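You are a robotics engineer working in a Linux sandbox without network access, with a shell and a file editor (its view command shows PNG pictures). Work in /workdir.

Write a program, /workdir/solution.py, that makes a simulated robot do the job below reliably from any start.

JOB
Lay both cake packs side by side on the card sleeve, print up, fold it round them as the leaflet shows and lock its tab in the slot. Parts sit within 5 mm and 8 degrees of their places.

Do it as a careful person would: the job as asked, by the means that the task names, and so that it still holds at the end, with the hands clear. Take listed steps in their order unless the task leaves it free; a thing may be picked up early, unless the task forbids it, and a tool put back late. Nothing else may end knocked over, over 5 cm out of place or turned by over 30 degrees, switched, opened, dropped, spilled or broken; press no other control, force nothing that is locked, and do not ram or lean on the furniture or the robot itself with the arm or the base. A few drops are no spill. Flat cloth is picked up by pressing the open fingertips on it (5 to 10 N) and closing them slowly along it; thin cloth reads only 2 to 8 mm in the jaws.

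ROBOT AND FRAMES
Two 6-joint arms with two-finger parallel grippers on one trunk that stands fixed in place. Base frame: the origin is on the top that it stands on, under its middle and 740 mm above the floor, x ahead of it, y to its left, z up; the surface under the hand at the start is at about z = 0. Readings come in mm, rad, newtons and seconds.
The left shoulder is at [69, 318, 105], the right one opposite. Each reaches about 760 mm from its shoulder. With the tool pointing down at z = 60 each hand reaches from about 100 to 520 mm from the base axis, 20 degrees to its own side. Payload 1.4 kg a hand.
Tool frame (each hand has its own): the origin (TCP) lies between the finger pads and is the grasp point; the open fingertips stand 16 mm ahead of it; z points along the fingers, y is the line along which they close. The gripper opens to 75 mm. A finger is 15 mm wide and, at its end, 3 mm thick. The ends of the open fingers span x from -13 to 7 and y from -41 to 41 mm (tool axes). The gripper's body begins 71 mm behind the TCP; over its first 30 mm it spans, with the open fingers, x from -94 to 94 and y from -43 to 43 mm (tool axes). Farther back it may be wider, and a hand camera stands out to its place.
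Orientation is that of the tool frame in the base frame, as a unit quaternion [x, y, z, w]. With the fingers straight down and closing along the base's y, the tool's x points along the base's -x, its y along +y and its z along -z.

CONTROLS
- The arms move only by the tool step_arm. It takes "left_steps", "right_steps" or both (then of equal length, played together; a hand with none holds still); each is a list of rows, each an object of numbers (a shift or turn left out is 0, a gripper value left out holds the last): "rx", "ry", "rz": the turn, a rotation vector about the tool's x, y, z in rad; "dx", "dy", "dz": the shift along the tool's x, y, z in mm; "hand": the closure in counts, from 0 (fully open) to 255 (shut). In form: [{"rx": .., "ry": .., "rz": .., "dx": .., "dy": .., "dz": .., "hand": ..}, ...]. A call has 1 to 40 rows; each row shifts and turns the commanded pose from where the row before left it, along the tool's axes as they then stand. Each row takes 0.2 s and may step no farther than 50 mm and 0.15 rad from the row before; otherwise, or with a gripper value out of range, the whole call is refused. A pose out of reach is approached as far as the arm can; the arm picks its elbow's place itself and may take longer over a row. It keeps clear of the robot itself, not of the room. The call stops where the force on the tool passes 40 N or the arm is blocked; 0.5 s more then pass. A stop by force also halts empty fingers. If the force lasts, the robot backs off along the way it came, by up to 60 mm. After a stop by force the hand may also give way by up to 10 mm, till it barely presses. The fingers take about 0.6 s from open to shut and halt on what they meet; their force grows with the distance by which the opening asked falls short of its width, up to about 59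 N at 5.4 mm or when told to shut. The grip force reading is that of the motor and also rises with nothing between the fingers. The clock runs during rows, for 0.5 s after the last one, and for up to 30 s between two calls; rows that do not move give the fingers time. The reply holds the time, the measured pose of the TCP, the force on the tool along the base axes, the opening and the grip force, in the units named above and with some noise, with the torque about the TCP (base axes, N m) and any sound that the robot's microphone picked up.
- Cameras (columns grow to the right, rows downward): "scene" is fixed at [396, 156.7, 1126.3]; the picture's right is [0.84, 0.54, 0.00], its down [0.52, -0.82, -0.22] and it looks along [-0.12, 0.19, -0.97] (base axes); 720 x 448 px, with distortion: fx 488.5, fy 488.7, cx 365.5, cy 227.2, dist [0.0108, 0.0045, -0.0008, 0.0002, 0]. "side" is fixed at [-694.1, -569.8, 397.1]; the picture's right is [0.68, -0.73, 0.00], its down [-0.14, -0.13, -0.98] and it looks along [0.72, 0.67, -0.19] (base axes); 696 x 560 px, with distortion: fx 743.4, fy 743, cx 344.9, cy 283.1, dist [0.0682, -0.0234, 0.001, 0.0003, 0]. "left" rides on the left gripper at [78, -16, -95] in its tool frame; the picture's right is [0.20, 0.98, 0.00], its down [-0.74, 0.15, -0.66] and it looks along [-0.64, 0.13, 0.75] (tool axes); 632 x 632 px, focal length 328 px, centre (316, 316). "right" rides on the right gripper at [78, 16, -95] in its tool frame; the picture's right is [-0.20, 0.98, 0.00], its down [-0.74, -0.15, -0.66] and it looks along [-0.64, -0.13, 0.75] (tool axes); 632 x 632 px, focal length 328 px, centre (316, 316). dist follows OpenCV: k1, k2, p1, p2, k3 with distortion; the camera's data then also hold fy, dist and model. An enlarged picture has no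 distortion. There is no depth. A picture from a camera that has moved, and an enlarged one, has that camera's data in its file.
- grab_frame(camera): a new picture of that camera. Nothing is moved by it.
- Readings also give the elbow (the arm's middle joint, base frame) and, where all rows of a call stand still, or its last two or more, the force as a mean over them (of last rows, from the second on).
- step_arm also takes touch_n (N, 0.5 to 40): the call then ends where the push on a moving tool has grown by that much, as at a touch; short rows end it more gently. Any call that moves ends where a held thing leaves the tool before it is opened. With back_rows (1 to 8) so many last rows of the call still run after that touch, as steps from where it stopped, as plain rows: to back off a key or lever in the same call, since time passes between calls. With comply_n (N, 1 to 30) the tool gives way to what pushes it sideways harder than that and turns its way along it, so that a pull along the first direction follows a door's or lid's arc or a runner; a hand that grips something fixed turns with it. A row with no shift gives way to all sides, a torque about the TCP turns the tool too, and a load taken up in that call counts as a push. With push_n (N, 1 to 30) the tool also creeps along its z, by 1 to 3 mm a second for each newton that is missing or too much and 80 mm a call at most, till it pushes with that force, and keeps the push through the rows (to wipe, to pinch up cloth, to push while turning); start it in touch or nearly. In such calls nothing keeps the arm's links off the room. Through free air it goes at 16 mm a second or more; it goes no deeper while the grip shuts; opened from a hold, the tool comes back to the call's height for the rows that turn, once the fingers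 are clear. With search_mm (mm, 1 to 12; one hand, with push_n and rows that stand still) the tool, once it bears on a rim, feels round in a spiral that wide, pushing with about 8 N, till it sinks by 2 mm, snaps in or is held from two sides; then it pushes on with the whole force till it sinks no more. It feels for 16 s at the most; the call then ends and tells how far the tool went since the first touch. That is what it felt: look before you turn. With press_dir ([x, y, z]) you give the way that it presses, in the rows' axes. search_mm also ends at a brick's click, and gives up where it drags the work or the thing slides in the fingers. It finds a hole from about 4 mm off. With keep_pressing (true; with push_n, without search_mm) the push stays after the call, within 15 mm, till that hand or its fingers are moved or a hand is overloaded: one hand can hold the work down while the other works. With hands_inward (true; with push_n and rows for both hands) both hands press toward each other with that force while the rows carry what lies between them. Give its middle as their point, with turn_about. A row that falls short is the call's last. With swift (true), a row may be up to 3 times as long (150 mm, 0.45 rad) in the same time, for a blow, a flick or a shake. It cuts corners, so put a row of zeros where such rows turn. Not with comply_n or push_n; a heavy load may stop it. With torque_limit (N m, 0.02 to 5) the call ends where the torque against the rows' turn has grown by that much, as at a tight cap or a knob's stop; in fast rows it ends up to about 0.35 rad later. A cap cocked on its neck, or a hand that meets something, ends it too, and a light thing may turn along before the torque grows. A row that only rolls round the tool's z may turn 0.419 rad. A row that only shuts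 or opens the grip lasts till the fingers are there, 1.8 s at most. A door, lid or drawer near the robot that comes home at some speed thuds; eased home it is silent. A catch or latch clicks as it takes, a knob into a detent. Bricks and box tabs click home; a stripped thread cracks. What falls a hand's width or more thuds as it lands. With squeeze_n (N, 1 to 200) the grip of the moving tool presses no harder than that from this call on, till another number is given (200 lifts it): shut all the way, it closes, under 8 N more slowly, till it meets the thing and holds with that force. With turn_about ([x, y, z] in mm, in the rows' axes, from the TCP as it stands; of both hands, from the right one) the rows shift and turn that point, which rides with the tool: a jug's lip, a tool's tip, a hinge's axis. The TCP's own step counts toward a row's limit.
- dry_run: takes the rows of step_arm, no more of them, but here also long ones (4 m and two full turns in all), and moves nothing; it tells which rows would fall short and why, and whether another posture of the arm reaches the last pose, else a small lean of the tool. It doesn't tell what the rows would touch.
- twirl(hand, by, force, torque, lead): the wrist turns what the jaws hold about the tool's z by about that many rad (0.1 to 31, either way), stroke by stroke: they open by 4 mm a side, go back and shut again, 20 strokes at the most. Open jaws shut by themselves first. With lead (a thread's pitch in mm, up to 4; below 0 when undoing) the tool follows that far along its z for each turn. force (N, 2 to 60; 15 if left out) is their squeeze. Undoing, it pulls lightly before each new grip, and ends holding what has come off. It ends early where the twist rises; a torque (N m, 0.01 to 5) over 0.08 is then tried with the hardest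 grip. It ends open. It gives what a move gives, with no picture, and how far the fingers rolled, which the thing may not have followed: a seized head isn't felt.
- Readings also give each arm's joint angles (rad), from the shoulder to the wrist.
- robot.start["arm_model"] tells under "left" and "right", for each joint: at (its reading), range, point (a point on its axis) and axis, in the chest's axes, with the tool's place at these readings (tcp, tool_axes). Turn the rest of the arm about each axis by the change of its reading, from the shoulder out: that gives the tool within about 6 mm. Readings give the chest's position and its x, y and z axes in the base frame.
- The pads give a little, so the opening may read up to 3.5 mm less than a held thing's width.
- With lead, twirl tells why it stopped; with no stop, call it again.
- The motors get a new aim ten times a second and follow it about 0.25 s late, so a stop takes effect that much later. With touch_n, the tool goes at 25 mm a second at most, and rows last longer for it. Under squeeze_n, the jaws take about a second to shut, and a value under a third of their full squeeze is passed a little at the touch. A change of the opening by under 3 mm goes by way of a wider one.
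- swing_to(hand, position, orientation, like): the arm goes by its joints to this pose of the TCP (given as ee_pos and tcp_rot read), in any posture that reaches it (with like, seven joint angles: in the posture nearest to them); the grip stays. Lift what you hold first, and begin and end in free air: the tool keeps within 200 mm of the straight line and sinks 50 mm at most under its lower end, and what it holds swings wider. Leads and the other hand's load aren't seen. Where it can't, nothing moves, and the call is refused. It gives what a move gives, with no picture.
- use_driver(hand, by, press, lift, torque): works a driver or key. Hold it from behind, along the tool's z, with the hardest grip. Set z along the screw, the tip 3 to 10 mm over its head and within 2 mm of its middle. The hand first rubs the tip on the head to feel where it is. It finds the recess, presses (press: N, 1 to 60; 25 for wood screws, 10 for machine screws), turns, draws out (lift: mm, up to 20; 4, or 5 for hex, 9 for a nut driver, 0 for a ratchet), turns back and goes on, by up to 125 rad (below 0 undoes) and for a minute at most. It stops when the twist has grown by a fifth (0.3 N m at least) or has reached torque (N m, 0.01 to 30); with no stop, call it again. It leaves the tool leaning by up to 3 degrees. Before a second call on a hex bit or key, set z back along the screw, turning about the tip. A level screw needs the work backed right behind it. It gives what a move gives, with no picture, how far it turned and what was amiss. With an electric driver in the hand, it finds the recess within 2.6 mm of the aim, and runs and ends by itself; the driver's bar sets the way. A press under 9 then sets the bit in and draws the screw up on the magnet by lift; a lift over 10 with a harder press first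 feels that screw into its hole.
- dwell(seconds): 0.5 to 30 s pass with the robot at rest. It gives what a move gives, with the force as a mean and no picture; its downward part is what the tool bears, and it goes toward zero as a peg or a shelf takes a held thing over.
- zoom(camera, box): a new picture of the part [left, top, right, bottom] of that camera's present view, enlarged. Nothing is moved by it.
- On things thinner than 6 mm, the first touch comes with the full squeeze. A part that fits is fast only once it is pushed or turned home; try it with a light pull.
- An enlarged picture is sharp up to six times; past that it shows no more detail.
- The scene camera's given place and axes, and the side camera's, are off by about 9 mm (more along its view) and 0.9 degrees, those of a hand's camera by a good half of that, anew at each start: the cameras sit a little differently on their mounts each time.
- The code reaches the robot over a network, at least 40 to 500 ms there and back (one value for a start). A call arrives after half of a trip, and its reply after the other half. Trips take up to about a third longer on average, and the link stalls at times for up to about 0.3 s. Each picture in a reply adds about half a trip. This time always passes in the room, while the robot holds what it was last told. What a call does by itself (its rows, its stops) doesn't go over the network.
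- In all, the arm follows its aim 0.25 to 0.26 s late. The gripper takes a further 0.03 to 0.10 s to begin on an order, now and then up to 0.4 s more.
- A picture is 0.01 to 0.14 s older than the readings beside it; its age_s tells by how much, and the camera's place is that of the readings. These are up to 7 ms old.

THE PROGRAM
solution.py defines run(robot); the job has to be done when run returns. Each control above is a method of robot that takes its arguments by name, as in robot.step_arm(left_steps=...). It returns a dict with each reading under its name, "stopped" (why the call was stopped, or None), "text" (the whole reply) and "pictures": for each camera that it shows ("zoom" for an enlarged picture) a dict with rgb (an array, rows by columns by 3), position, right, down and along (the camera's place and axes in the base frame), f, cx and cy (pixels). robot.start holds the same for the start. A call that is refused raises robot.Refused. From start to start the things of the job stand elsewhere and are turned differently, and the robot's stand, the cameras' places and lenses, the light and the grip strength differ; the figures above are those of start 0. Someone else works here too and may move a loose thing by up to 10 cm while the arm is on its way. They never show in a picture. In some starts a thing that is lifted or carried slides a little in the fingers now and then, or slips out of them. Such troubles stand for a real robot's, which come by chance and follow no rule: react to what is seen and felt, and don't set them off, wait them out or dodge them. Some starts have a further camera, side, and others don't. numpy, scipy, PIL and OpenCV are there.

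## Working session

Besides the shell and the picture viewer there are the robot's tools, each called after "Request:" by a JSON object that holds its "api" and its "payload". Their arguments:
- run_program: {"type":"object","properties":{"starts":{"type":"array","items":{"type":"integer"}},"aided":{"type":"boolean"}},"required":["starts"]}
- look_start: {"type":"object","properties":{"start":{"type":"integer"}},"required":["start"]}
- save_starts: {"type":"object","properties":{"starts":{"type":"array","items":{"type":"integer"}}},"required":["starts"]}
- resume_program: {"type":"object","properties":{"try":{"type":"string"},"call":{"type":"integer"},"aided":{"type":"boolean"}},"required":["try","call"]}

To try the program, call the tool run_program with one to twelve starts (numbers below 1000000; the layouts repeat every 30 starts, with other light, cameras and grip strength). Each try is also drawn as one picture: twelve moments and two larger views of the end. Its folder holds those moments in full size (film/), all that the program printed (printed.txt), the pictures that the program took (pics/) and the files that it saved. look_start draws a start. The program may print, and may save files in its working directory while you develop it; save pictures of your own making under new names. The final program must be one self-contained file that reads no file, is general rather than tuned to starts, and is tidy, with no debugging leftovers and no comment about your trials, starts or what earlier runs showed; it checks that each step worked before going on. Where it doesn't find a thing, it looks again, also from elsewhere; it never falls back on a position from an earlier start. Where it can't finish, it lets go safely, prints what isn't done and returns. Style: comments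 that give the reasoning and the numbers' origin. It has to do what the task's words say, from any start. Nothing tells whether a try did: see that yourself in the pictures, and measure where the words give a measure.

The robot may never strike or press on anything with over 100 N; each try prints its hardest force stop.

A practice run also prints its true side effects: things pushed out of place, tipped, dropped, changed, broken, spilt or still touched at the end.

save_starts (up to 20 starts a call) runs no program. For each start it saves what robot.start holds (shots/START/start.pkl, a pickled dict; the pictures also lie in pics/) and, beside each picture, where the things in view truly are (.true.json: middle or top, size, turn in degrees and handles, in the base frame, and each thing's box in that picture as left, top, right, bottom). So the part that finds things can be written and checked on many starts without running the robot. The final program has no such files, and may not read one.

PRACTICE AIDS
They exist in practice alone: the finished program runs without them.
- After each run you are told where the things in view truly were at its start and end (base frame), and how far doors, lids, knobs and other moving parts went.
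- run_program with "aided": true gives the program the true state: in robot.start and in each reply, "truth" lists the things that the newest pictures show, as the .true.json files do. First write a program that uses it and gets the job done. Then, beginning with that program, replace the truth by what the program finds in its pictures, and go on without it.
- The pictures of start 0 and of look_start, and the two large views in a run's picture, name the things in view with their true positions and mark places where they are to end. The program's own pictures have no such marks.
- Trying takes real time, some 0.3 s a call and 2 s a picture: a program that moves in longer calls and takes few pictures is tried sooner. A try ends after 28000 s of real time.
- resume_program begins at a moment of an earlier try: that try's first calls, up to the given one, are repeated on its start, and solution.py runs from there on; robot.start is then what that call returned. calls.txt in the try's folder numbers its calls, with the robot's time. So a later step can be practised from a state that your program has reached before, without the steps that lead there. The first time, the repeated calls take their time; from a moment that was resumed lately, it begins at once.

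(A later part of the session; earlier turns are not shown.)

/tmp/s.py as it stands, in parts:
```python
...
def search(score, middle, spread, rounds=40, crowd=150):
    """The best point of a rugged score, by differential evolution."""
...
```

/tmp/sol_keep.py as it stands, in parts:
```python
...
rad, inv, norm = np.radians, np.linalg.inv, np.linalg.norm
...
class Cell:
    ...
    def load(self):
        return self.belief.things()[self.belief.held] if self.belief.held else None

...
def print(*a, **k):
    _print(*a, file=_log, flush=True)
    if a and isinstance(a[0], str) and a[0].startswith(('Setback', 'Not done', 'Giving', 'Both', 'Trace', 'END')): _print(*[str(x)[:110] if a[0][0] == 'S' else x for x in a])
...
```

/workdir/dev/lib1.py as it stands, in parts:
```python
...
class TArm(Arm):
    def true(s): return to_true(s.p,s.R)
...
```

Request:
{"api": "resume_program", "payload": {"try": "048_start61", "call": 10, "aided": true}}

```text
start 61: the program ran to its end; ended at 108 s after 38 calls; force stops 0; side effects: sleeve is still touched; picture: runs/049_start61/film.png
truly, at the start (base frame, mm): card sleeve middle [219.0, 256.0, 1.0], turned -138.0 degrees; cake pack middle [213.0, 436.0, 20.0], turned -75.0 degrees; cake pack middle [415.0, 560.0, 20.0], turned 161.0 degrees; twin pack leaflet middle [342.0, 113.0, 133.0], turned -143.0 degrees; card sleeve side wall middle [158.0, 201.0, 1.0], turned to -0.0 degrees (shut 90.0, open 0.0)
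truly, at the end (base frame, mm): card sleeve middle [302.0, 319.0, 1.0], turned -144.0 degrees; cake pack middle [213.0, 436.0, 20.0], turned -75.0 degrees; cake pack middle [603.0, 331.0, 20.0], turned 139.0 degrees; card sleeve side wall middle [235.0, 271.0, 1.0], turned to 0.1 degrees (shut 90.0, open 0.0); card sleeve top panel middle [174.0, 227.0, 1.0], turned to -0.1 degrees (shut 90.0, open 0.0); twin pack leaflet middle [342.0, 113.0, 133.0], turned -143.0 degrees; card sleeve tab wall middle [114.0, 184.0, 8.0], turned to 20.0 degrees (shut 90.0, open 0.0)
truly, parts that move: card sleeve side wall turns from 90 (shut) to 0 (open) degrees: -0 at the start, -0 to 0.1 on the way, 0.1 at the end; card sleeve top panel turns from 90 (shut) to 0 (open) degrees: -0 at the start, -0.1 to -0 on the way, -0.1 at the end; card sleeve tab wall turns from 90 (shut) to 0 (open) degrees: 20 at the start, 20 to 20 on the way, 20 at the end
.8, 315.8, 19.4] [-1.7, -1.8, 9.7] [-0.03, 0.15, 0.09] None [-0.095, -0.077, 2.315, 0.698, 1.65, 0.478]
11 [-6.126, 0.111, 1.883, 0.002, -0.001, 0.002] [303.9, 319.2, 19.1] [-2.4, -2.1, 7.0] [-0.01, 0.09, 0.0] None [-0.105, -0.063, 2.304, 0.691, 1.65, 0.468]
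12 [-6.076, -0.248, 1.858, 0.003, -0.001, 0.001] [310.6, 324.4, 19.2] [-1.6, -1.4, 7.3] [0.07, 0.17, 0.07] None [-0.123, -0.043, 2.285, 0.68, 1.646, 0.45]
13 [-5.928, -0.56, 1.828, 0.004, -0.001, 0.0] [314.9, 327.3, 19.0] [-4.2, -1.4, 4.9] [-0.05, 0.09, -0.01] None [-0.13, -0.026, 2.27, 0.676, 1.649, 0.444]
Traceback (most recent call last):
  File "solution.py", line 2211, in run
    RESUME[1](job)
    ~~~~~~~~~^^^^^
  File "solution.py", line 2227, in <lambda>
    RESUME = ('/workdir/runs/048_start61/ck010_bring_sleeve.pkl', lambda job: job.persist(Job.bring_sleeve))
                                                                              ~~~~~~~~~~~^^^^^^^^^^^^^^^^^^
  File "solution.py", line 2037, in persist
    return step(self)
  File "solution.py", line 2186, in g
    print(f"{c.robot.n} > {name} [{_time.time()-_T0:.0f}s]"); r = f(c, *a, **k); print(c.robot.n, '<', name, show(c, a, r)); return r
                                                                  ~^^^^^^^^^^^^
  File "solution.py", line 1648, in bring_sleeve
    self.slide(SLEEVE, self.slides.stroke(path, packs), *SLEEVE_PRESSES)
    ~~~~~~~~~~^^^^^^^^^^^^^^^^^^^^^^^^^^^^^^^^^^^^^^^^^^^^^^^^^^^^^^^^^^
  File "solution.py", line 2186, in g
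    print(f"{c.robot.n} > {name} [{_time.time()-_T0:.0f}s]"); r = f(c, *a, **k); print(c.robot.n, '<', name, show(c, a, r)); return r
                                                                  ~^^^^^^^^^^^^
  File "solution.py", line 1678, in slide
    self.glide(start @ moves[done] @ inv(start) @ pressed, force=newtons[hard] * pushes[done, way])
    ~~~~~~~~~~^^^^^^^^^^^^^^^^^^^^^^^^^^^^^^^^^^^^^^^^^^^^^^^^^^^^^^^^^^^^^^^^^^^^^^^^^^^^^^^^^^^^^
  File "solution.py", line 1419, in glide
    self.arm.follow(self.belief.readings_for(np.asarray(tools)), width, **options)
    ~~~~~~~~~~~~~~~^^^^^^^^^^^^^^^^^^^^^^^^^^^^^^^^^^^^^^^^^^^^^^^^^^^^^^^^^^^^^^^
  File "solution.py", line 1309, in follow
    self.send(rows, **options)
    ~~~~~~~~~^^^^^^^^^^^^^^^^^
  File "solution.py", line 2224, in send
    raise KeyError
KeyError

END 48 calls 162s T[ 302  319 -144] f[0, 0, 20] P(3.2,-147.0,20/69) P(-250.6,167.2,20/103) | B[ 314  339 -150] f[ 0  0 22] P(-246.9,146.3,20/108) P(34.5,-144.3,20/74)
```

```bash
cd /workdir; cp /tmp/sol_keep.py solution.py; head -16 runs/049_start61/printed.txt | cut -c1-200; grep -n "press\|rows" runs/049_start61/log.txt | cut -c1-200; python3 - <<'E'
import pickle, glob, numpy as np
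# largest forces at the end of any call, over the latest runs
rows=[]
for d in sorted(glob.glob('runs/04[78]_start*')):
    L,F=pickle.load(open(d+'/lag.pkl','rb'))
    f=np.array([np.linalg.norm(x[4]) for x in F]); i=f.argmax()
    rows.append((d[5:],F[i][0],round(f[i],1)))
print(rows)
E
```

```text
0 [-5.463, -4.214, 0.778, 0.018, -0.004, 0.003] [229.0, 274.7, 19.6] [-1.9, -1.4, 9.6] [-0.12, 0.06, -0.04] None [0.09, -0.37, 2.532, 0.827, 1.712, 0.878]
1 [-4.652, -2.438, 1.388, 0.008, 0.0, 0.02] [246.8, 283.3, 19.5] [-2.8, -0.8, 6.6] [0.0, 0.14, 0.04] None [0.036, -0.3, 2.489, 0.778, 1.693, 0.762]
2 [-4.714, -0.711, 1.645, 0.001, 0.0, 0.022] [263.4, 289.9, 19.4] [-3.5, -1.2, 5.7] [-0.02, 0.15, 0.07] None [0.01, -0.236, 2.445, 0.739, 1.686, 0.67]
3 [-4.778, -0.092, 1.707, -0.001, 0.0, 0.02] [268.2, 292.0, 19.4] [-1.7, -0.3, 5.6] [-0.16, 0.01, -0.02] None [0.006, -0.215, 2.429, 0.731, 1.688, 0.643]
4 [-4.865, 0.419, 1.757, -0.002, 0.001, 0.018] [273.5, 295.5, 19.4] [-3.0, -1.8, 5.6] [-0.07, 0.05, 0.03] None [-0.009, -0.2, 2.419, 0.716, 1.684, 0.61]
5 [-5.003, 0.774, 1.797, -0.003, 0.001, 0.016] [277.5, 298.5, 19.3] [-2.9, -1.5, 5.2] [-0.07, 0.07, 0.0] None [-0.026, -0.178, 2.402, 0.714, 1.674, 0.585]
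6 [-5.204, 0.964, 1.832, -0.002, 0.001, 0.013] [283.0, 302.7, 19.2] [-2.1, -3.7, 9.7] [-0.06, 0.13, 0.04] None [-0.04, -0.158, 2.386, 0.703, 1.672, 0.554]
7 [-5.45, 1.007, 1.863, -0.002, 0.001, 0.01] [286.5, 305.8, 19.1] [-5.4, -1.7, 9.3] [-0.11, 0.03, 0.01] None [-0.053, -0.139, 2.37, 0.702, 1.667, 0.531]
8 [-5.702, 0.925, 1.886, -0.001, 0.001, 0.007] [290.5, 308.6, 18.9] [-4.2, -3.1, 8.2] [-0.1, 0.02, 0.0] None [-0.066, -0.116, 2.352, 0.702, 1.661, 0.516]
9 [-5.921, 0.734, 1.899, 0.0, 0.0, 0.005] [295.6, 312.4, 19.2] [-2.1, -1.3, 7.0] [-0.16, 0.08, 0.01] None [-0.08, -0.099, 2.336, 0.696, 1.658, 0.497]
10 [-6.07, 0.453, 1.898, 0.001, -0.0, 0.003] [299.8, 315.8, 19.4] [-1.7, -1.8, 9.7] [-0.03, 0.15, 0.09] None [-0.095, -0.077, 2.315, 0.698, 1.65, 0.478]
11 [-6.126, 0.111, 1.883, 0.002, -0.001, 0.002] [303.9, 319.2, 19.1] [-2.4, -2.1, 7.0] [-0.01, 0.09, 0.0] None [-0.105, -0.063, 2.304, 0.691, 1.65, 0.468]
12 [-6.076, -0.248, 1.858, 0.003, -0.001, 0.001] [310.6, 324.4, 19.2] [-1.6, -1.4, 7.3] [0.07, 0.17, 0.07] None [-0.123, -0.043, 2.285, 0.68, 1.646, 0.45]
13 [-5.928, -0.56, 1.828, 0.004, -0.001, 0.0] [314.9, 327.3, 19.0] [-4.2, -1.4, 4.9] [-0.05, 0.09, -0.01] None [-0.13, -0.026, 2.27, 0.676, 1.649, 0.444]
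Traceback (most recent call last):
  File "solution.py", line 2211, in run
25:31 > press [125s]
27:34 < press sunk 0.5 B[ 0.2 30.9  2.1] A[  0.  -31.2   3. ] w62.1 miss0.4 F[-1.2, 2.1, 8.9]
28:rows 32
48:    self.glide(start @ moves[done] @ inv(start) @ pressed, force=newtons[hard] * pushes[done, way])
54:    self.send(rows, **options)
[('047_start16', 85, np.float64(12.4)), ('047_start21', 62, np.float64(14.5)), ('047_start23', 16, np.float64(13.2)), ('047_start25', 44, np.float64(13.0)), ('047_start26', 45, np.float64(13.7)), ('047_start27', 38, np.float64(10.5)), ('047_start28', 49, np.float64(13.4)), ('047_start29', 57, np.float64(13.6)), ('047_start36', 39, np.float64(11.9)), ('047_start37', 39, np.float64(14.8)), ('047_start38', 49, np.float64(13.9)), ('047_start41', 48, np.float64(11.5)), ('048_start60', 31, np.float64(13.9)), ('048_start61', 99, np.float64(11.4)), ('048_start62', 53, np.float64(13.6)), ('048_start63', 54, np.float64(14.7)), ('048_start64', 74, np.float64(11.8)), ('048_start65', 97, np.float64(12.8)), ('048_start66', 31, np.float64(11.3)), ('048_start67', 98, np.float64(12.1)), ('048_start68', 38, np.float64(13.9)), ('048_start69', 51, np.float64(12.2)), ('048_start70', 71, np.float64(11.8)), ('048_start71', 40, np.float64(11.9))]
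```

```bash
cd /workdir; for d in runs/04[78]_start*; do echo -n "${d:5} "; grep -h "< crease" $d/log.txt | tail -1 | sed 's/.* f\[/f[/' | cut -c1-14 | tr '\n' ' '; grep -h "< tuck_in" $d/log.txt | tail -1 | sed 's/.* f\[/f[/' | tr '\n' ' ' | cut -c1-60 | tr '\n' ' '; grep -h "^END" $d/log.txt | sed 's/.*T\[[^]]*\] //; s/|.*f\[/| f[/'; done
```

```text
047_start16 f[36, 27, 64]  f[83, 97, 84] P(34.5,-0.5,22/90) P(-15.8,1.3,22/90)  f[83, 97, 84] P(34.5,-0.5,22/90) P(-15.8,1.3,22/90) | f[83 97 84] P(-14.6,0.6,22/90) P(34.7,-0.3,22/90)
047_start21 f[43, 18, 67]  f[84, 96, 84] P(-16.0,-1.6,22/90) P(34.1,-1.8,22/89)  f[84, 96, 84] P(-16.0,-1.6,22/90) P(34.1,-1.8,22/89) | f[84 96 83] P(-15.8,-2.0,22/90) P(34.2,-1.7,22/89)
047_start23 f[41, 25, 67]  f[83, 97, 83] P(-14.6,-2.8,22/90) P(34.4,-0.9,22/90)  f[83, 97, 83] P(-15.4,-2.2,22/90) P(34.4,-0.9,22/90) | f[83 97 84] P(35.1,-1.0,22/90) P(-14.9,-3.0,22/90)
047_start25 f[43, 20, 66]  f[84, 96, 84] P(-15.3,3.1,22/90) P(34.0,1.3,22/90)  f[84, 96, 84] P(-15.3,3.1,22/90) P(34.0,1.3,22/90) | f[84 96 85] P(-15.4,3.0,22/90) P(34.6,0.8,22/90)
047_start26 f[40, 22, 65]  f[84, 95, 85] P(-15.7,0.1,22/89) P(34.0,-1.6,22/89)  f[84, 95, 85] P(-16.5,0.6,22/89) P(34.0,-1.6,22/89) | f[84 96 84] P(34.6,-1.8,22/89) P(-15.1,-0.4,22/89)
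047_start27 f[46, 19, 64]  f[84, 96, 84] P(34.2,-0.3,22/90) P(-15.4,1.6,22/90)  f[84, 96, 84] P(34.2,-0.3,22/90) P(-15.4,1.6,22/90) | f[84 96 83] P(-15.9,1.1,22/90) P(34.2,-1.2,22/90)
047_start28 f[42, 23, 64]  f[89, 91, 89] P(-17.9,1.1,22/91) P(31.7,-1.0,22/91)  f[89, 91, 89] P(-17.9,1.1,22/91) P(32.2,-0.1,22/91) | f[89 91 90] P(31.7,-1.5,22/90) P(-18.6,1.2,22/90)
047_start29 f[41, 23, 65]  f[86, 94, 87] P(-17.8,2.0,22/90) P(32.4,0.4,22/90)  f[86, 94, 87] P(-17.8,2.0,22/90) P(32.4,0.4,22/90) | f[86 94 87] P(-16.4,0.9,22/89) P(33.5,-0.7,22/89)
047_start36 f[43, 22, 64]  f[86, 94, 87] P(-17.8,-0.7,22/90) P(32.2,0.1,22/90)  f[86, 94, 87] P(-17.2,0.1,22/90) P(32.2,0.1,22/90) | f[85 95 86] P(-16.3,-0.8,22/90) P(33.6,-0.0,22/90)
047_start37 f[46, 18, 66]  f[90, 90, 90] P(29.2,1.0,22/90) P(-20.2,1.1,22/90)  f[90, 90, 90] P(29.8,1.9,22/90) P(-19.6,1.9,22/90) | f[89 91 89] P(30.9,1.0,22/90) P(-19.6,0.5,22/90)
047_start38 f[46, 16, 66]  f[84, 96, 84] P(-15.5,2.0,22/90) P(34.7,0.9,22/90)  f[84, 96, 84] P(-16.2,2.7,22/90) P(33.3,1.0,22/90) | f[84 96 85] P(34.2,0.7,22/90) P(-15.6,1.8,22/90)
047_start41 f[44, 19, 66]  f[88, 92, 88] P(32.1,2.7,22/90) P(-18.9,3.4,22/90)  f[88, 92, 88] P(31.3,2.1,22/90) P(-19.7,2.8,22/90) | f[87 93 87] P(32.2,1.4,22/90) P(-15.3,2.2,22/90)
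048_start60 f[46, 20, 64]  f[90, 90, 91] P(29.7,0.3,22/90) P(-19.6,-1.7,22/90)  f[90, 90, 91] P(30.7,0.0,22/90) P(-19.6,-1.7,22/90) | f[89 91 90] P(-19.1,-2.0,22/90) P(31.5,-0.1,22/90)
048_start61 f[41, 22, 67]  f[85, 95, 85] P(33.1,3.0,22/90) P(-16.6,3.8,22/90)  f[85, 95, 85] P(33.8,3.8,22/90) P(-16.6,3.8,22/90) | f[84 96 85] P(-14.4,3.2,22/90) P(33.7,2.2,22/90)
048_start62 f[44, 20, 65]  f[85, 95, 86] P(-16.5,0.6,22/90) P(33.6,2.0,22/90)  f[85, 95, 86] P(-16.5,0.6,22/90) P(33.6,2.0,22/90) | f[84 95 86] P(-16.2,-0.7,22/90) P(34.2,1.4,22/90)
048_start63 f[35, 28, 65]  f[83, 97, 84] P(-14.9,3.4,22/90) P(34.8,2.0,22/90)  f[83, 97, 84] P(-14.9,3.4,22/90) P(34.8,2.0,22/90) | f[83 97 83] P(-15.1,2.6,22/90) P(34.9,1.0,22/90)
048_start64 f[38, 27, 63]  f[86, 94, 86] P(-17.4,1.6,22/90) P(33.2,2.2,22/90)  f[86, 94, 86] P(-17.4,1.6,22/90) P(33.2,2.2,22/90) | f[85 94 86] P(33.2,1.2,22/90) P(-17.4,0.6,22/90)
048_start65 f[38, 26, 66]  f[83, 97, 82] P(-14.8,-1.2,22/90) P(34.9,-1.1,22/90)  f[83, 97, 82] P(-15.1,-2.2,22/90) P(34.7,-2.0,22/90) | f[82 97 81] P(-15.3,-0.9,22/90) P(35.1,-1.2,22/90)
048_start66 f[42, 19, 64]  f[83, 97, 82] P(-15.7,-0.2,22/90) P(34.9,0.8,22/90)  f[83, 97, 82] P(-14.8,-0.6,22/90) P(34.9,0.8,22/90) | f[83 97 81] P(34.5,0.2,22/90) P(-14.8,-1.6,22/90)
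048_start67 f[46, 17, 66]  f[83, 97, 84] P(34.0,-2.5,22/90) P(-15.4,-2.4,22/90)  f[83, 97, 84] P(34.0,-2.5,22/90) P(-15.4,-2.4,22/90) | f[82 97 84] P(-14.4,-2.5,22/90) P(35.4,-2.4,22/90)
048_start68 f[48, 12, 67]  f[90, 90, 90] P(-19.2,-1.5,22/90) P(31.8,-0.4,22/89)  f[90, 90, 90] P(-18.5,-2.2,22/90) P(31.8,-0.4,22/89) | f[90 90 90] P(-18.8,-2.7,22/90) P(31.8,-0.9,22/89)
048_start69 f[42, 20, 65]  f[85, 95, 85] P(33.5,0.9,22/89) P(-16.6,2.2,22/90)  f[85, 95, 85] P(34.9,1.4,22/89) P(-16.6,2.2,22/90) | f[84 96 85] P(34.7,0.6,22/89) P(-16.3,1.1,22/90)
048_start70 f[44, 20, 65]  f[83, 97, 82] P(-15.5,1.6,22/90) P(35.1,2.7,22/90)  f[83, 97, 82] P(-15.5,1.6,22/90) P(35.1,2.7,22/90) | f[82 97 82] P(34.9,1.7,22/90) P(-15.5,0.8,22/90)
048_start71 f[46, 16, 65]  f[83, 97, 84] P(35.3,-0.6,22/90) P(-14.9,-0.4,22/90)  f[83, 97, 84] P(35.3,-0.6,22/90) P(-14.9,-0.4,22/90) | f[82 97 84] P(35.3,-1.0,22/90) P(-15.2,-1.5,22/90)
```

```bash
cd /workdir; sed -n 1,45p src/b_things.py; python3 - <<'E'
import json
for t in json.load(open('/workdir/shots/0/pics/000_scene.true.json')) if __import__('os').path.exists('/workdir/shots/0/pics/000_scene.true.json') else []: print(t)
E
ls shots | head -3; ls shots/$(ls shots | head -1) shots/$(ls shots | head -1)/pics
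```

```text
# ---------------------------------------------------------------------------- the things

# The sleeve's frame lies under the middle of its base panel, with x toward the hinges.
# Its panels are base, side wall, top and tab wall; all sizes are measured on the parts.
PANELS = np.array([121.0, 43.6, 106.9, 41.0])
CARD_WIDTH, CARD = 80.0, 2.0
FLAT_FOLDS = rad([0.0, 0.0, 20.0])      # the tab wall comes slightly raised
SLEEVE_ENDS = (-60.5, 252.0)
SLOT, TAB = -46.5, 3.0                  # the 4 mm slot's middle, and the tab's length
PACK = np.array([120.0, 50.0, 40.0])
PACK_PLACES = np.array([32.5, -17.5])   # touching, between the side wall and the slot

# Sleeve and packs as six boxes, and the thing (0 sleeve, 1 and 2 packs) that each belongs to.
BOX_HALF = np.array([[length, CARD_WIDTH, CARD] for length in PANELS] + [PACK, PACK]) / 2
BOX_THING = np.array([0, 0, 0, 0, 1, 2])
GREEN, YELLOW = 0, 1
BOX_COLOUR = np.minimum(BOX_THING, YELLOW)
CORNERS = grid([-1, 1], [-1, 1], [-1, 1])

# The leaflet is a 420 x 306 mm sheet that leans at 60 degrees; its stand reaches 193 mm back.
# Its frame lies at the middle of the lower edge, with y pointing to the back.
LEAFLET_FACE = turn(X, rad(60))
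LEAFLET_CORNERS = np.array([[-210, 0, 0], [210, 0, 0], [210, 306, 0], [-210, 306, 0]])
# Spots of the print (across, up the sheet) that are green, yellow and blank.
LEAFLET_PRINT = (
    [(90, 42), (165, 42), (90, 90), (165, 90), (127, 67), (-25, 93), (-59, 51), (-66, 88),
     (12, 97), (-152, 194), (-180, 183), (-124, 206), (165, 213), (-179, 64), (73, 181)],
    [(110, 110), (155, 110), (110, 21), (155, 21), (1, 51), (-25, 44), (28, 60), (-75, 197),
     (-17, 261)],
    [(58, 70), (195, 77), (-152, 140), (-52, 155), (141, 158), (-159, 233), (41, 246),
     (-152, 22), (41, 291), (141, 255), (35, 20), (-105, 110)])


def panel_frames(folds):
    """The middles of the four panels in the sleeve's frame, for three hinge angles."""
    T = shift(np.zeros(folds.shape[:-1]), 0, CARD / 2)
    frames = [T]
    for i in range(3):
        T = T @ shift(PANELS[i] / 2) @ turn(Y, -folds[..., i]) @ shift(PANELS[i + 1] / 2)
        frames.append(T)
    return np.stack(frames, -3)


time_s
things
0
1
10
shots/0:
pics
start.pkl

shots/0/pics:
000_left.json
000_left.png
000_left.true.json
000_right.json
000_right.png
000_right.true.json
000_scene.json
000_scene.png
000_scene.true.json
000_side.json
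000_side.png
000_side.true.json
```

```bash
cd /workdir; cat dev/packs.sh; for s in 65 70 60; do echo == $s; sed -n '/> snug_packs/,$p' runs/048_start$s/log.txt | grep -v "travel miss\|settle\|see hand\|^ *T\[" | cut -c1-220 | sed 's/T\[[^]]*\]//; s/miss[0-9.]* //'; done
```

```text
for d in "$@"; do echo "$(basename $d): lay $(grep '< lay_packs' $d/log.txt | head -1 | grep -o 'P(.*') | snug $(grep '< snug_packs' $d/log.txt | head -1| grep -o 'P(.*') | crease $(grep -m1 '< crease' $d/log.txt | grep -o 'f\[.*') | end $(grep '^END' $d/log.txt | sed 's/|.*//' | grep -o 'P(.*') picks $(grep -c '> pick_up' $d/log.txt)"; done | sed 's/,22\//\//g'
== 65
140 > snug_packs [589s]
141 > press [595s]
144 < press sunk 1.4 B[-28.5   0.7  43.2] A[46.5  0.3 43.6] w75.0 F[1.5, 1.9, 2.7]
149 > press [619s]
152 < press sunk 1.6 B[-29.6  -1.   43.4] A[45.4 -0.9 43.9] w75.0 F[1.4, -1.9, 5.2]
156 < snug_packs B[-56.5   0.6  55. ] A[16.9  0.7 70.5] w75.0 FNone  f[0, 0, 20] P(-18.9,-1.1,22/90) P(36.8,-1.6,22/90)
156 > lock [646s]
156 > crease [646s]
159 dbg ('astride', 62) B[257.2   2.2  33.1] A[274.7   2.3  13.3] w26.4 FNone  f[0, 0, 20] P(-18.9,-1.1,22/90) P(36.8,-1.6,22/90)
163 dbg ('astride', 18) B[226.2  -0.8  26. ] A[244.2  -0.7   6.6] w26.4 FNone  f[0, 0, 20] P(-18.9,-1.1,22/90) P(36.8,-1.6,22/90)
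166 dbg ('pinched', 0) B[225.    0.   23.3] A[225.8   0.   22.4] w1.2 FNone  f[0, 1, 38] P(-16.1,-1.6,22/91) P(38.0,-1.5,22/90)
179 dbg ('creased', 0) B[108.5  -2.  149.5] A[109.3  -1.9 150.3] w1.2 FNone  tilt1 f[39, 29, 66] P(-16.7,-0.7,22/90 tilt1) P(33.7,-1.8,22/90 tilt1)
181 > see_folds [743s]
183 < see_folds B[ 29.9 -56.8  80. ] A[ 61.6  -1.  118.8] w75.0 FNone  f[38, 26, 66] P(-17.0,-1.7,22/90) P(34.7,-2.0,22/90)
183 < crease B[ 29.9 -56.8  80. ] A[ 61.6  -1.  118.8] w75.0 FNone  f[38, 26, 66] P(-17.0,-1.7,22/90) P(34.7,-2.0,22/90)
194 > tuck_in [790s]
195 dbg tab [-49.3  15.  -46.5] true [-48.6  14.8] B[-48.8  -2.   34.2] A[-5.9 -2.2 56.5] w48.4 FNone  f[80, 93, 83] P(-15.8,-0.9,22/90) P(34.7,-2.0,22/90)
197 dbg tab [-48.8   8.6 -46.5] true [-48.    8.4] B[-48.7  -2.6  29.7] A[-7.3 -2.7 52.7] w47.4 FNone  f[81, 95, 82] P(-15.8,-0.9,22/90) P(34.7,-2.0,22/90)
199 dbg tab [-45.6   4.7 -46.5] true [-45.    4.4] B[-47.4  -2.4  28.1] A[-8.4 -2.6 50.7] w45.0 FNone  f[82, 96, 86] P(-15.8,-0.9,22/90) P(34.7,-2.0,22/90)
201 dbg tab [-46.9   4.5 -46.5] true [-46.3   4.1] B[-48.2  -2.9  27.6] A[-8.4 -2.7 50.6] w45.9 FNone  f[82, 96, 84] P(-14.8,-1.2,22/90) P(34.7,-2.0,22/90)
    202 heard: click
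202 < tuck_in B[-48.5  -3.4  24.3] A[-8.7 -3.1 47.2] w45.9 F[-0.4, -0.5, 3.9]  f[83, 97, 82] P(-14.8,-1.2,22/90) P(34.9,-1.1,22/90)
204 > see_folds [823s]
206 < see_folds B[-74.8 -51.9  64.3] A[-24.5  -7.5  97.7] w75.0 FNone  f[83, 97, 82] P(-15.1,-2.2,22/90) P(34.7,-2.0,22/90)
206 < lock B[-74.8 -51.9  64.3] A[-24.5  -7.5  97.7] w75.0 FNone  f[83, 97, 82] P(-15.1,-2.2,22/90) P(34.7,-2.0,22/90)
Both packs are in the sleeve, and its tab is locked.
END 207 calls 839s  f[83, 97, 82] P(-15.1,-2.2,22/90) P(34.7,-2.0,22/90) | B[ 161 -613 -166] f[82 97 81] P(-15.3,-0.9,22/90) P(35.1,-1.2,22/90)
== 70
126 > snug_packs [522s]
127 > press [527s]
131 < press sunk 0.8 B[-28.1  -0.5  42.9] A[46.8 -0.6 42.6] w74.9 F[0.0, -0.6, 5.9]
135 < snug_packs B[-55.9  -0.3  53.2] A[17.4 -0.2 68.7] w74.9 FNone  f[0, 0, 20] P(-18.3,1.9,22/90) P(32.2,1.6,22/90)
135 > lock [547s]
135 > crease [547s]
138 dbg ('astride', 62) B[259.6  -0.1  28.3] A[276.8  -0.1   8.7] w26.1 FNone  f[0, 0, 20] P(-18.3,1.9,22/90) P(32.2,1.6,22/90)
141 dbg ('astride', 18) B[220.4  -0.1  22.1] A[237.9   0.    2.8] w26.1 FNone  f[0, 0, 20] P(-18.3,1.9,22/90) P(32.2,1.6,22/90)
144 dbg ('pinched', 0) B[228.9  -0.6  18.1] A[229.6  -0.6  17.4] w1.0 FNone  f[0, 2, 40] P(-14.1,1.5,22/91) P(37.2,1.8,22/90)
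157 dbg ('creased', 0) B[110.2   0.7 148.1] A[110.9   0.7 148.8] w1.0 FNone  f[47, 22, 65] P(-15.5,1.6,22/90) P(34.3,2.1,22/90)
159 > see_folds [638s]
161 < see_folds B[34.9 48.1 81.3] A[ 67.   -7.  120.6] w74.9 FNone  f[44, 20, 65] P(-15.5,1.6,22/90) P(34.3,2.1,22/90)
161 < crease B[34.9 48.1 81.3] A[ 67.   -7.  120.6] w74.9 FNone  f[44, 20, 65] P(-15.5,1.6,22/90) P(34.3,2.1,22/90)
170 > tuck_in [688s]
171 dbg tab [-49.7  14.2 -46.5] true [-49.1  13.5] B[-47.4  -1.5  35.7] A[-4.4 -1.5 57.6] w48.2 FNone  f[82, 91, 85] P(-16.9,1.8,22/90) P(32.9,2.2,22/90)
173 dbg tab [-46.7   6.4 -46.5] true [-46.    6.2] B[-45.9  -1.6  30.7] A[-5.4 -1.5 53.1] w46.2 FNone  f[82, 95, 86] P(-15.5,1.6,22/90) P(34.3,2.1,22/90)
    174 heard: click
174 < tuck_in B[-46.5  -1.5  25.6] A[-6.1 -1.4 48. ] w46.2 F[3.0, 0.6, 4.9]  f[83, 97, 82] P(-15.5,1.6,22/90) P(35.1,2.7,22/90)
176 > see_folds [705s]
178 < see_folds B[-110.6   31.8  109.6] A[-38.7  13.6 120.1] w74.9 FNone  f[83, 97, 82] P(-15.5,1.6,22/90) P(35.1,2.7,22/90)
178 < lock B[-110.6   31.8  109.6] A[-38.7  13.6 120.1] w74.9 FNone  f[83, 97, 82] P(-15.5,1.6,22/90) P(35.1,2.7,22/90)
Both packs are in the sleeve, and its tab is locked.
END 179 calls 721s  f[83, 97, 82] P(-15.5,1.6,22/90) P(35.1,2.7,22/90) | B[477 521 141] f[82 97 82] P(34.9,1.7,22/90) P(-15.5,0.8,22/90)
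== 60
105 > snug_packs [471s]
106 > press [476s]
109 < press sunk 2.3 B[-31.2   0.6  44.3] A[43.8  0.4 44.4] w75.0 F[-0.4, 0.1, 3.4]
114 > press [498s]
117 < press sunk 1.7 B[-30.9  -0.1  43.6] A[44.1 -0.2 43.8] w75.0 F[-1.6, 0.0, 3.6]
122 > press [519s]
125 < press sunk 1.8 B[-32.    0.8  43.7] A[43.   0.9 43.9] w75.0 F[1.9, 1.5, 4.6]
129 < snug_packs B[-56.9   0.9  54.8] A[16.4  0.5 70.5] w75.0 FNone  f[0, 0, 20] P(34.2,0.9,22/91) P(-20.2,-0.4,22/90)
129 > lock [536s]
129 > crease [536s]
132 dbg ('astride', 62) B[257.8   0.2  28. ] A[275.2   0.1   8.2] w26.4 FNone  f[0, 0, 20] P(34.2,0.9,22/91) P(-20.2,-0.4,22/90)
137 dbg ('astride', 18) B[219.2  -0.5  23.7] A[237.   -0.6   4.2] w26.4 FNone  f[0, 0, 20] P(34.2,0.9,22/91) P(-20.2,-0.4,22/90)
140 dbg ('pinched', 0) B[227.6  -0.7  21.6] A[228.3  -0.7  20.8] w1.0 FNone  f[0, 2, 39] P(33.8,-0.0,22/91) P(-19.6,-1.7,22/90)
153 dbg ('creased', 0) B[109.   -1.3 150. ] A[109.7  -1.3 150.7] w1.0 FNone  f[48, 22, 64] P(33.2,1.3,22/90) P(-19.6,-1.7,22/91)
155 > see_folds [629s]
157 < see_folds B[26.7 57.4 81.2] A[ 62.6   3.2 118.1] w74.8 FNone  f[46, 20, 64] P(33.2,1.3,22/90) P(-19.6,-1.7,22/91)
157 < crease B[26.7 57.4 81.2] A[ 62.6   3.2 118.1] w74.8 FNone  f[46, 20, 64] P(33.2,1.3,22/90) P(-19.6,-1.7,22/91)
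167 > tuck_in [699s]
168 dbg tab [-49.6   9.7 -46.5] true [-49.2   9.3] B[-50.7   2.1  32.9] A[-7.6  2.6 55.1] w48.5 FNone  f[90, 86, 90] P(29.7,0.3,22/90) P(-21.5,-1.1,22/90)
170 dbg tab [-46.    8.6 -46.5] true [-45.7   8.2] B[-49.1   1.5  31.4] A[-8.4  1.9 54.1] w46.6 FNone  f[90, 86, 95] P(29.7,0.3,22/90) P(-19.6,-1.7,22/90)
172 dbg tab [-46.2   5.7 -46.5] true [-45.8   5.3] B[-49.1   1.8  29.6] A[-8.5  1.9 52.4] w46.6 FNone  f[90, 88, 93] P(29.7,0.3,22/90) P(-19.6,-1.7,22/90)
    173 heard: click
173 < tuck_in B[-49.5   2.2  25.1] A[-8.7  2.  47.9] w46.8 F[0.2, -0.4, 3.7]  f[90, 90, 91] P(29.7,0.3,22/90) P(-19.6,-1.7,22/90)
175 > see_folds [725s]
177 < see_folds B[-74.   36.4  66.4] A[-21.2  -2.4 102. ] w74.6 FNone  f[90, 90, 91] P(30.7,0.0,22/90) P(-19.6,-1.7,22/90)
177 < lock B[-74.   36.4  66.4] A[-21.2  -2.4 102. ] w74.6 FNone  f[90, 90, 91] P(30.7,0.0,22/90) P(-19.6,-1.7,22/90)
Both packs are in the sleeve, and its tab is locked.
END 178 calls 738s  f[90, 90, 91] P(30.7,0.0,22/90) P(-19.6,-1.7,22/90) | B[350 436 109] f[89 91 90] P(-19.1,-2.0,22/90) P(31.5,-0.1,22/90)
```

```bash
cd /workdir; cat > dev/px.py <<'E'
import sys,re,glob
def P(l):
    p=sorted([(float(a),float(b)) for a,b in re.findall(r'P\((-?[\d.]+),(-?[\d.]+)',l.split('|')[0])],reverse=True)
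    return ' '.join(f'{a:5.1f}' for a,b in p)+' y'+' '.join(f'{b:4.1f}' for a,b in p)
for d in sys.argv[1:]:
    L=open(d+'/log.txt').read().split('\n')
    o=d.split('/')[-1]
    for k in ('< lay_packs','< snug_packs',"('astride', 18","('pinched",'< crease','END'):
        m=[l for l in L if k in l]
        if m: o+=' | '+(P(m[-1]) if k in('< lay_packs','END','< snug_packs') else P(m[-1])[:11])
    m=[l for l in L if l.startswith('END')]
    if m: o+=' '+re.search(r'f\[[^]]*\]',m[0]).group(0)
    print(o)
E
python3 dev/px.py runs/04[78]_start*
```

```text
047_start16 |  38.5 -21.1 y 1.1  1.4 |  34.9 -18.0 y 0.4  1.1 |  34.9 -18.0 |  32.7 -17.1 |  31.8 -18.0 |  34.5 -15.8 y-0.5  1.3 f[83, 97, 84]
047_start21 |  35.1 -23.0 y-0.2 -1.2 |  32.1 -20.0 y-0.3 -1.0 |  32.1 -20.0 |  35.1 -17.9 |  35.0 -18.0 |  34.1 -16.0 y-1.8 -1.6 f[84, 96, 84]
047_start23 |  37.2 -20.0 y 0.2 -0.3 |  33.6 -17.8 y 0.3 -0.7 |  33.6 -17.8 |  36.1 -13.9 |  34.2 -15.4 |  34.4 -15.4 y-0.9 -2.2 f[83, 97, 83]
047_start25 |  39.7 -20.0 y 1.3  0.7 |  39.0 -16.4 y 0.5  0.4 |  39.0 -17.2 |  39.7 -15.4 |  34.7 -15.4 |  34.0 -15.3 y 1.3  3.1 f[84, 96, 84]
047_start26 |  37.1 -21.0 y 0.8  0.2 |  32.6 -16.6 y 0.8  0.3 |  32.6 -17.4 |  32.2 -18.3 |  33.1 -18.3 |  34.0 -16.5 y-1.6  0.6 f[84, 95, 85]
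047_start27 |  38.6 -21.2 y 0.2  0.6 |  39.9 -12.6 y 0.7  0.6 |  39.9 -12.6 |  38.6 -16.4 |  34.2 -16.4 |  34.2 -15.4 y-0.3  1.6 f[84, 96, 84]
047_start28 |  37.2 -23.2 y-0.2  2.2 |  32.2 -23.2 y-0.7  2.2 |  32.2 -23.2 |  29.2 -20.9 |  29.5 -21.0 |  32.2 -17.9 y-0.1  1.1 f[89, 91, 89]
047_start29 |  37.4 -19.7 y 0.1  1.2 |  35.2 -16.9 y 0.4  1.8 |  35.2 -16.9 |  33.8 -16.1 |  33.8 -15.6 |  32.4 -17.8 y 0.4  2.0 f[86, 94, 87]
047_start36 |  37.2 -21.6 y 0.8  0.5 |  33.6 -21.6 y 0.9  0.5 |  33.6 -21.6 |  36.4 -19.4 |  34.4 -19.4 |  32.2 -17.2 y 0.1  0.1 f[86, 94, 87]
047_start37 |  37.0 -21.6 y 1.6  0.9 |  34.8 -21.0 y 1.9  1.7 |  34.8 -21.0 |  33.6 -21.6 |  32.8 -21.6 |  29.8 -19.6 y 1.9  1.9 f[90, 90, 90]
047_start38 |  35.4 -21.8 y 1.6  2.9 |  31.1 -18.3 y 0.3  2.1 |  31.1 -18.3 |  31.1 -19.8 |  31.1 -19.1 |  33.3 -16.2 y 1.0  2.7 f[84, 96, 84]
047_start41 |  39.7 -19.0 y 0.8  1.7 |  36.9 -17.5 y 2.3  3.0 |  36.9 -17.5 |  37.6 -14.7 |  34.2 -16.8 |  31.3 -19.7 y 2.1  2.8 f[88, 92, 88]
048_start60 |  37.3 -22.5 y 0.9 -0.7 |  34.2 -20.2 y 0.9 -0.4 |  34.2 -20.2 |  33.8 -19.6 |  33.2 -19.6 |  30.7 -19.6 y 0.0 -1.7 f[90, 90, 91]
048_start61 |  36.1 -22.0 y 1.2  1.0 |  31.8 -19.2 y 1.0  1.1 |  31.8 -19.2 |  37.3 -13.0 |  34.5 -15.2 |  33.8 -16.6 y 3.8  3.8 f[85, 95, 85]
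048_start62 |  37.6 -21.9 y 1.1 -1.2 |  36.7 -17.0 y 1.5 -0.3 |  36.7 -17.0 |  37.1 -14.8 |  34.4 -15.7 |  33.6 -16.5 y 2.0  0.6 f[85, 95, 86]
048_start63 |  38.5 -19.3 y 1.1  0.6 |  38.1 -15.2 y 0.1 -0.1 |  38.1 -15.2 |  37.5 -15.0 |  34.8 -14.9 |  34.8 -14.9 y 2.0  3.4 f[83, 97, 84]
048_start64 |  37.2 -19.6 y 1.8  1.4 |  34.1 -15.6 y 2.3  2.6 |  34.1 -15.6 |  33.6 -17.4 |  34.1 -17.4 |  33.2 -17.4 y 2.2  1.6 f[86, 94, 86]
048_start65 |  36.8 -19.9 y-1.6 -0.9 |  36.8 -18.9 y-1.6 -1.1 |  36.8 -18.9 |  38.0 -16.1 |  34.7 -17.0 |  34.7 -15.1 y-2.0 -2.2 f[83, 97, 82]
048_start66 |  36.2 -21.9 y 1.3 -1.6 |  33.1 -18.8 y 1.7 -2.0 |  32.6 -18.8 |  34.0 -15.7 |  34.0 -15.7 |  34.9 -14.8 y 0.8 -0.6 f[83, 97, 82]
048_start67 |  38.2 -19.8 y-1.8 -1.7 |  34.0 -16.2 y-2.5 -1.8 |  34.0 -17.0 |  32.7 -17.5 |  31.8 -18.4 |  34.0 -15.4 y-2.5 -2.4 f[83, 97, 84]
048_start68 |  36.8 -20.5 y 2.2 -0.3 |  31.9 -19.1 y 1.6 -0.4 |  31.9 -19.1 |  29.0 -22.0 |  28.3 -22.0 |  31.8 -18.5 y-0.4 -2.2 f[90, 90, 90]
048_start69 |  35.8 -22.4 y 1.0  1.6 |  35.8 -14.8 y 1.0  1.4 |  35.8 -14.8 |  32.6 -18.3 |  32.6 -18.8 |  34.9 -16.6 y 1.4  2.2 f[85, 95, 85]
048_start70 |  35.8 -21.9 y 1.9  1.6 |  32.2 -18.3 y 1.6  1.9 |  32.2 -18.3 |  37.2 -14.1 |  34.3 -15.5 |  35.1 -15.5 y 2.7  1.6 f[83, 97, 82]
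048_start71 |  39.6 -18.4 y 0.7  0.3 |  35.4 -17.0 y 0.8  0.3 |  35.4 -17.0 |  32.5 -19.1 |  31.1 -19.1 |  35.3 -14.9 y-0.6 -0.4 f[83, 97, 84]
```

```bash
cd /workdir; cat > dev/py.py <<'E'
import sys,re,glob,numpy as np
def P(l):
    p=sorted([(float(a),float(b)) for a,b in re.findall(r'P\((-?[\d.]+),(-?[\d.]+)',l.split('|')[0])],reverse=True)
    return [b for a,b in p][:2]
A=[]
for d in sys.argv[1:]:
    L=open(d+'/log.txt').read().split('\n')
    cam=float(re.findall(r'cam (-?1)',' '.join(l for l in L if l.startswith('plan')))[-1])
    o=d.split('/')[-1]+f' cam{cam:+.0f}'; r=[]
    for k in ('< lay_packs','< snug_packs',"('pinched",'< crease','dbg tab','END'):
        m=[l for l in L if k in l]
        y=np.array(P(m[0 if k=='dbg tab' else -1]))*cam; r.append(y); o+=' | '+' '.join(f'{b:4.1f}' for b in y)
    m=[l for l in L if l.startswith('END')][0].split('|')[1]
    y=np.array(P(m))*cam; r.append(y); o+=' || '+' '.join(f'{b:4.1f}' for b in y)
    A.append(r); print(o)
A=np.array(A); print('mean',A.mean((0,2)).round(2),'sd',A.std((0,2)).round(2),'step sd',np.diff(A,axis=1).std((0,2)).round(2))
E
python3 dev/py.py runs/04[78]_start*
```

```text
047_start16 cam+1 |  1.1  1.4 |  0.4  1.1 |  0.2  0.7 |  0.6  1.1 |  0.6  1.1 | -0.5  1.3 || -0.3  0.6
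047_start21 cam+1 | -0.2 -1.2 | -0.3 -1.0 | -1.2 -1.9 |  0.2 -0.6 | -1.0 -1.7 | -1.8 -1.6 || -1.7 -2.0
047_start23 cam+1 |  0.2 -0.3 |  0.3 -0.7 | -0.2 -2.7 |  0.5 -2.2 | -0.3 -3.0 | -0.9 -2.2 || -1.0 -3.0
047_start25 cam+1 |  1.3  0.7 |  0.5  0.4 |  1.3  4.8 |  1.5  4.8 |  1.8  3.7 |  1.3  3.1 ||  0.8  3.0
047_start26 cam+1 |  0.8  0.2 |  0.8  0.3 | -0.1  1.2 | -1.1  1.5 | -1.6  1.0 | -1.6  0.6 || -1.8 -0.4
047_start27 cam+1 |  0.2  0.6 |  0.7  0.6 |  0.2  2.0 | -0.3  2.0 | -0.5  1.4 | -0.3  1.6 || -1.2  1.1
047_start28 cam+1 | -0.2  2.2 | -0.7  2.2 | -0.0  2.1 | -0.9  1.7 | -0.9  2.6 | -0.1  1.1 || -1.5  1.2
047_start29 cam+1 |  0.1  1.2 |  0.4  1.8 |  0.1  1.2 |  0.7  1.8 |  0.4  1.2 |  0.4  2.0 || -0.7  0.9
047_start36 cam+1 |  0.8  0.5 |  0.9  0.5 |  1.4  0.2 | -0.3  0.5 |  0.5 -0.3 |  0.1  0.1 || -0.0 -0.8
047_start37 cam+1 |  1.6  0.9 |  1.9  1.7 |  0.9  0.5 |  0.9  0.9 |  1.6  0.9 |  1.9  1.9 ||  1.0  0.5
047_start38 cam+1 |  1.6  2.9 |  0.3  2.1 |  0.9  1.8 |  0.9  1.0 |  1.6  1.8 |  1.0  2.7 ||  0.7  1.8
047_start41 cam+1 |  0.8  1.7 |  2.3  3.0 |  1.6  2.9 |  1.9  2.6 |  2.1  2.0 |  2.1  2.8 ||  1.4  2.2
048_start60 cam+1 |  0.9 -0.7 |  0.9 -0.4 | -0.0 -1.7 |  1.3 -1.7 |  0.3 -1.1 |  0.0 -1.7 || -0.1 -2.0
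048_start61 cam+1 |  1.2  1.0 |  1.0  1.1 |  3.3  3.3 |  3.1  3.9 |  3.0  3.8 |  3.8  3.8 ||  2.2  3.2
048_start62 cam+1 |  1.1 -1.2 |  1.5 -0.3 |  2.4 -0.3 |  1.5  0.1 |  2.4  0.6 |  2.0  0.6 ||  1.4 -0.7
048_start63 cam+1 |  1.1  0.6 |  0.1 -0.1 |  1.4  3.1 |  2.0  3.4 |  1.1  3.8 |  2.0  3.4 ||  1.0  2.6
048_start64 cam+1 |  1.8  1.4 |  2.3  2.6 |  1.4  1.3 |  1.7  1.6 |  1.3  1.6 |  2.2  1.6 ||  1.2  0.6
048_start65 cam-1 |  1.6  0.9 |  1.6  1.1 |  1.5  1.6 |  2.0  1.7 |  2.0  0.9 |  2.0  2.2 ||  1.2  0.9
048_start66 cam+1 |  1.3 -1.6 |  1.7 -2.0 |  1.2 -0.2 |  1.2 -0.2 |  1.2 -0.6 |  0.8 -0.6 ||  0.2 -1.6
048_start67 cam+1 | -1.8 -1.7 | -2.5 -1.8 | -2.1 -2.4 | -2.1 -1.5 | -1.5 -1.7 | -2.5 -2.4 || -2.4 -2.5
048_start68 cam+1 |  2.2 -0.3 |  1.6 -0.4 |  0.2 -1.7 | -1.0 -2.8 | -1.0 -1.4 | -0.4 -2.2 || -0.9 -2.7
048_start69 cam+1 |  1.0  1.6 |  1.0  1.4 |  0.8  1.2 |  1.3  2.2 |  0.5  1.7 |  1.4  2.2 ||  0.6  1.1
048_start70 cam+1 |  1.9  1.6 |  1.6  1.9 |  1.8  1.5 |  2.1  1.6 |  2.2  1.8 |  2.7  1.6 ||  1.7  0.8
048_start71 cam+1 |  0.7  0.3 |  0.8  0.3 | -0.6 -1.8 | -0.5 -0.4 | -1.2 -1.1 | -0.6 -0.4 || -1.0 -1.5
mean [0.7  0.72 0.69 0.84 0.7  0.76 0.09] sd [1.04 1.17 1.58 1.57 1.58 1.7  1.54] step sd [0.56 1.27 0.67 0.62 0.64 0.44]
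```

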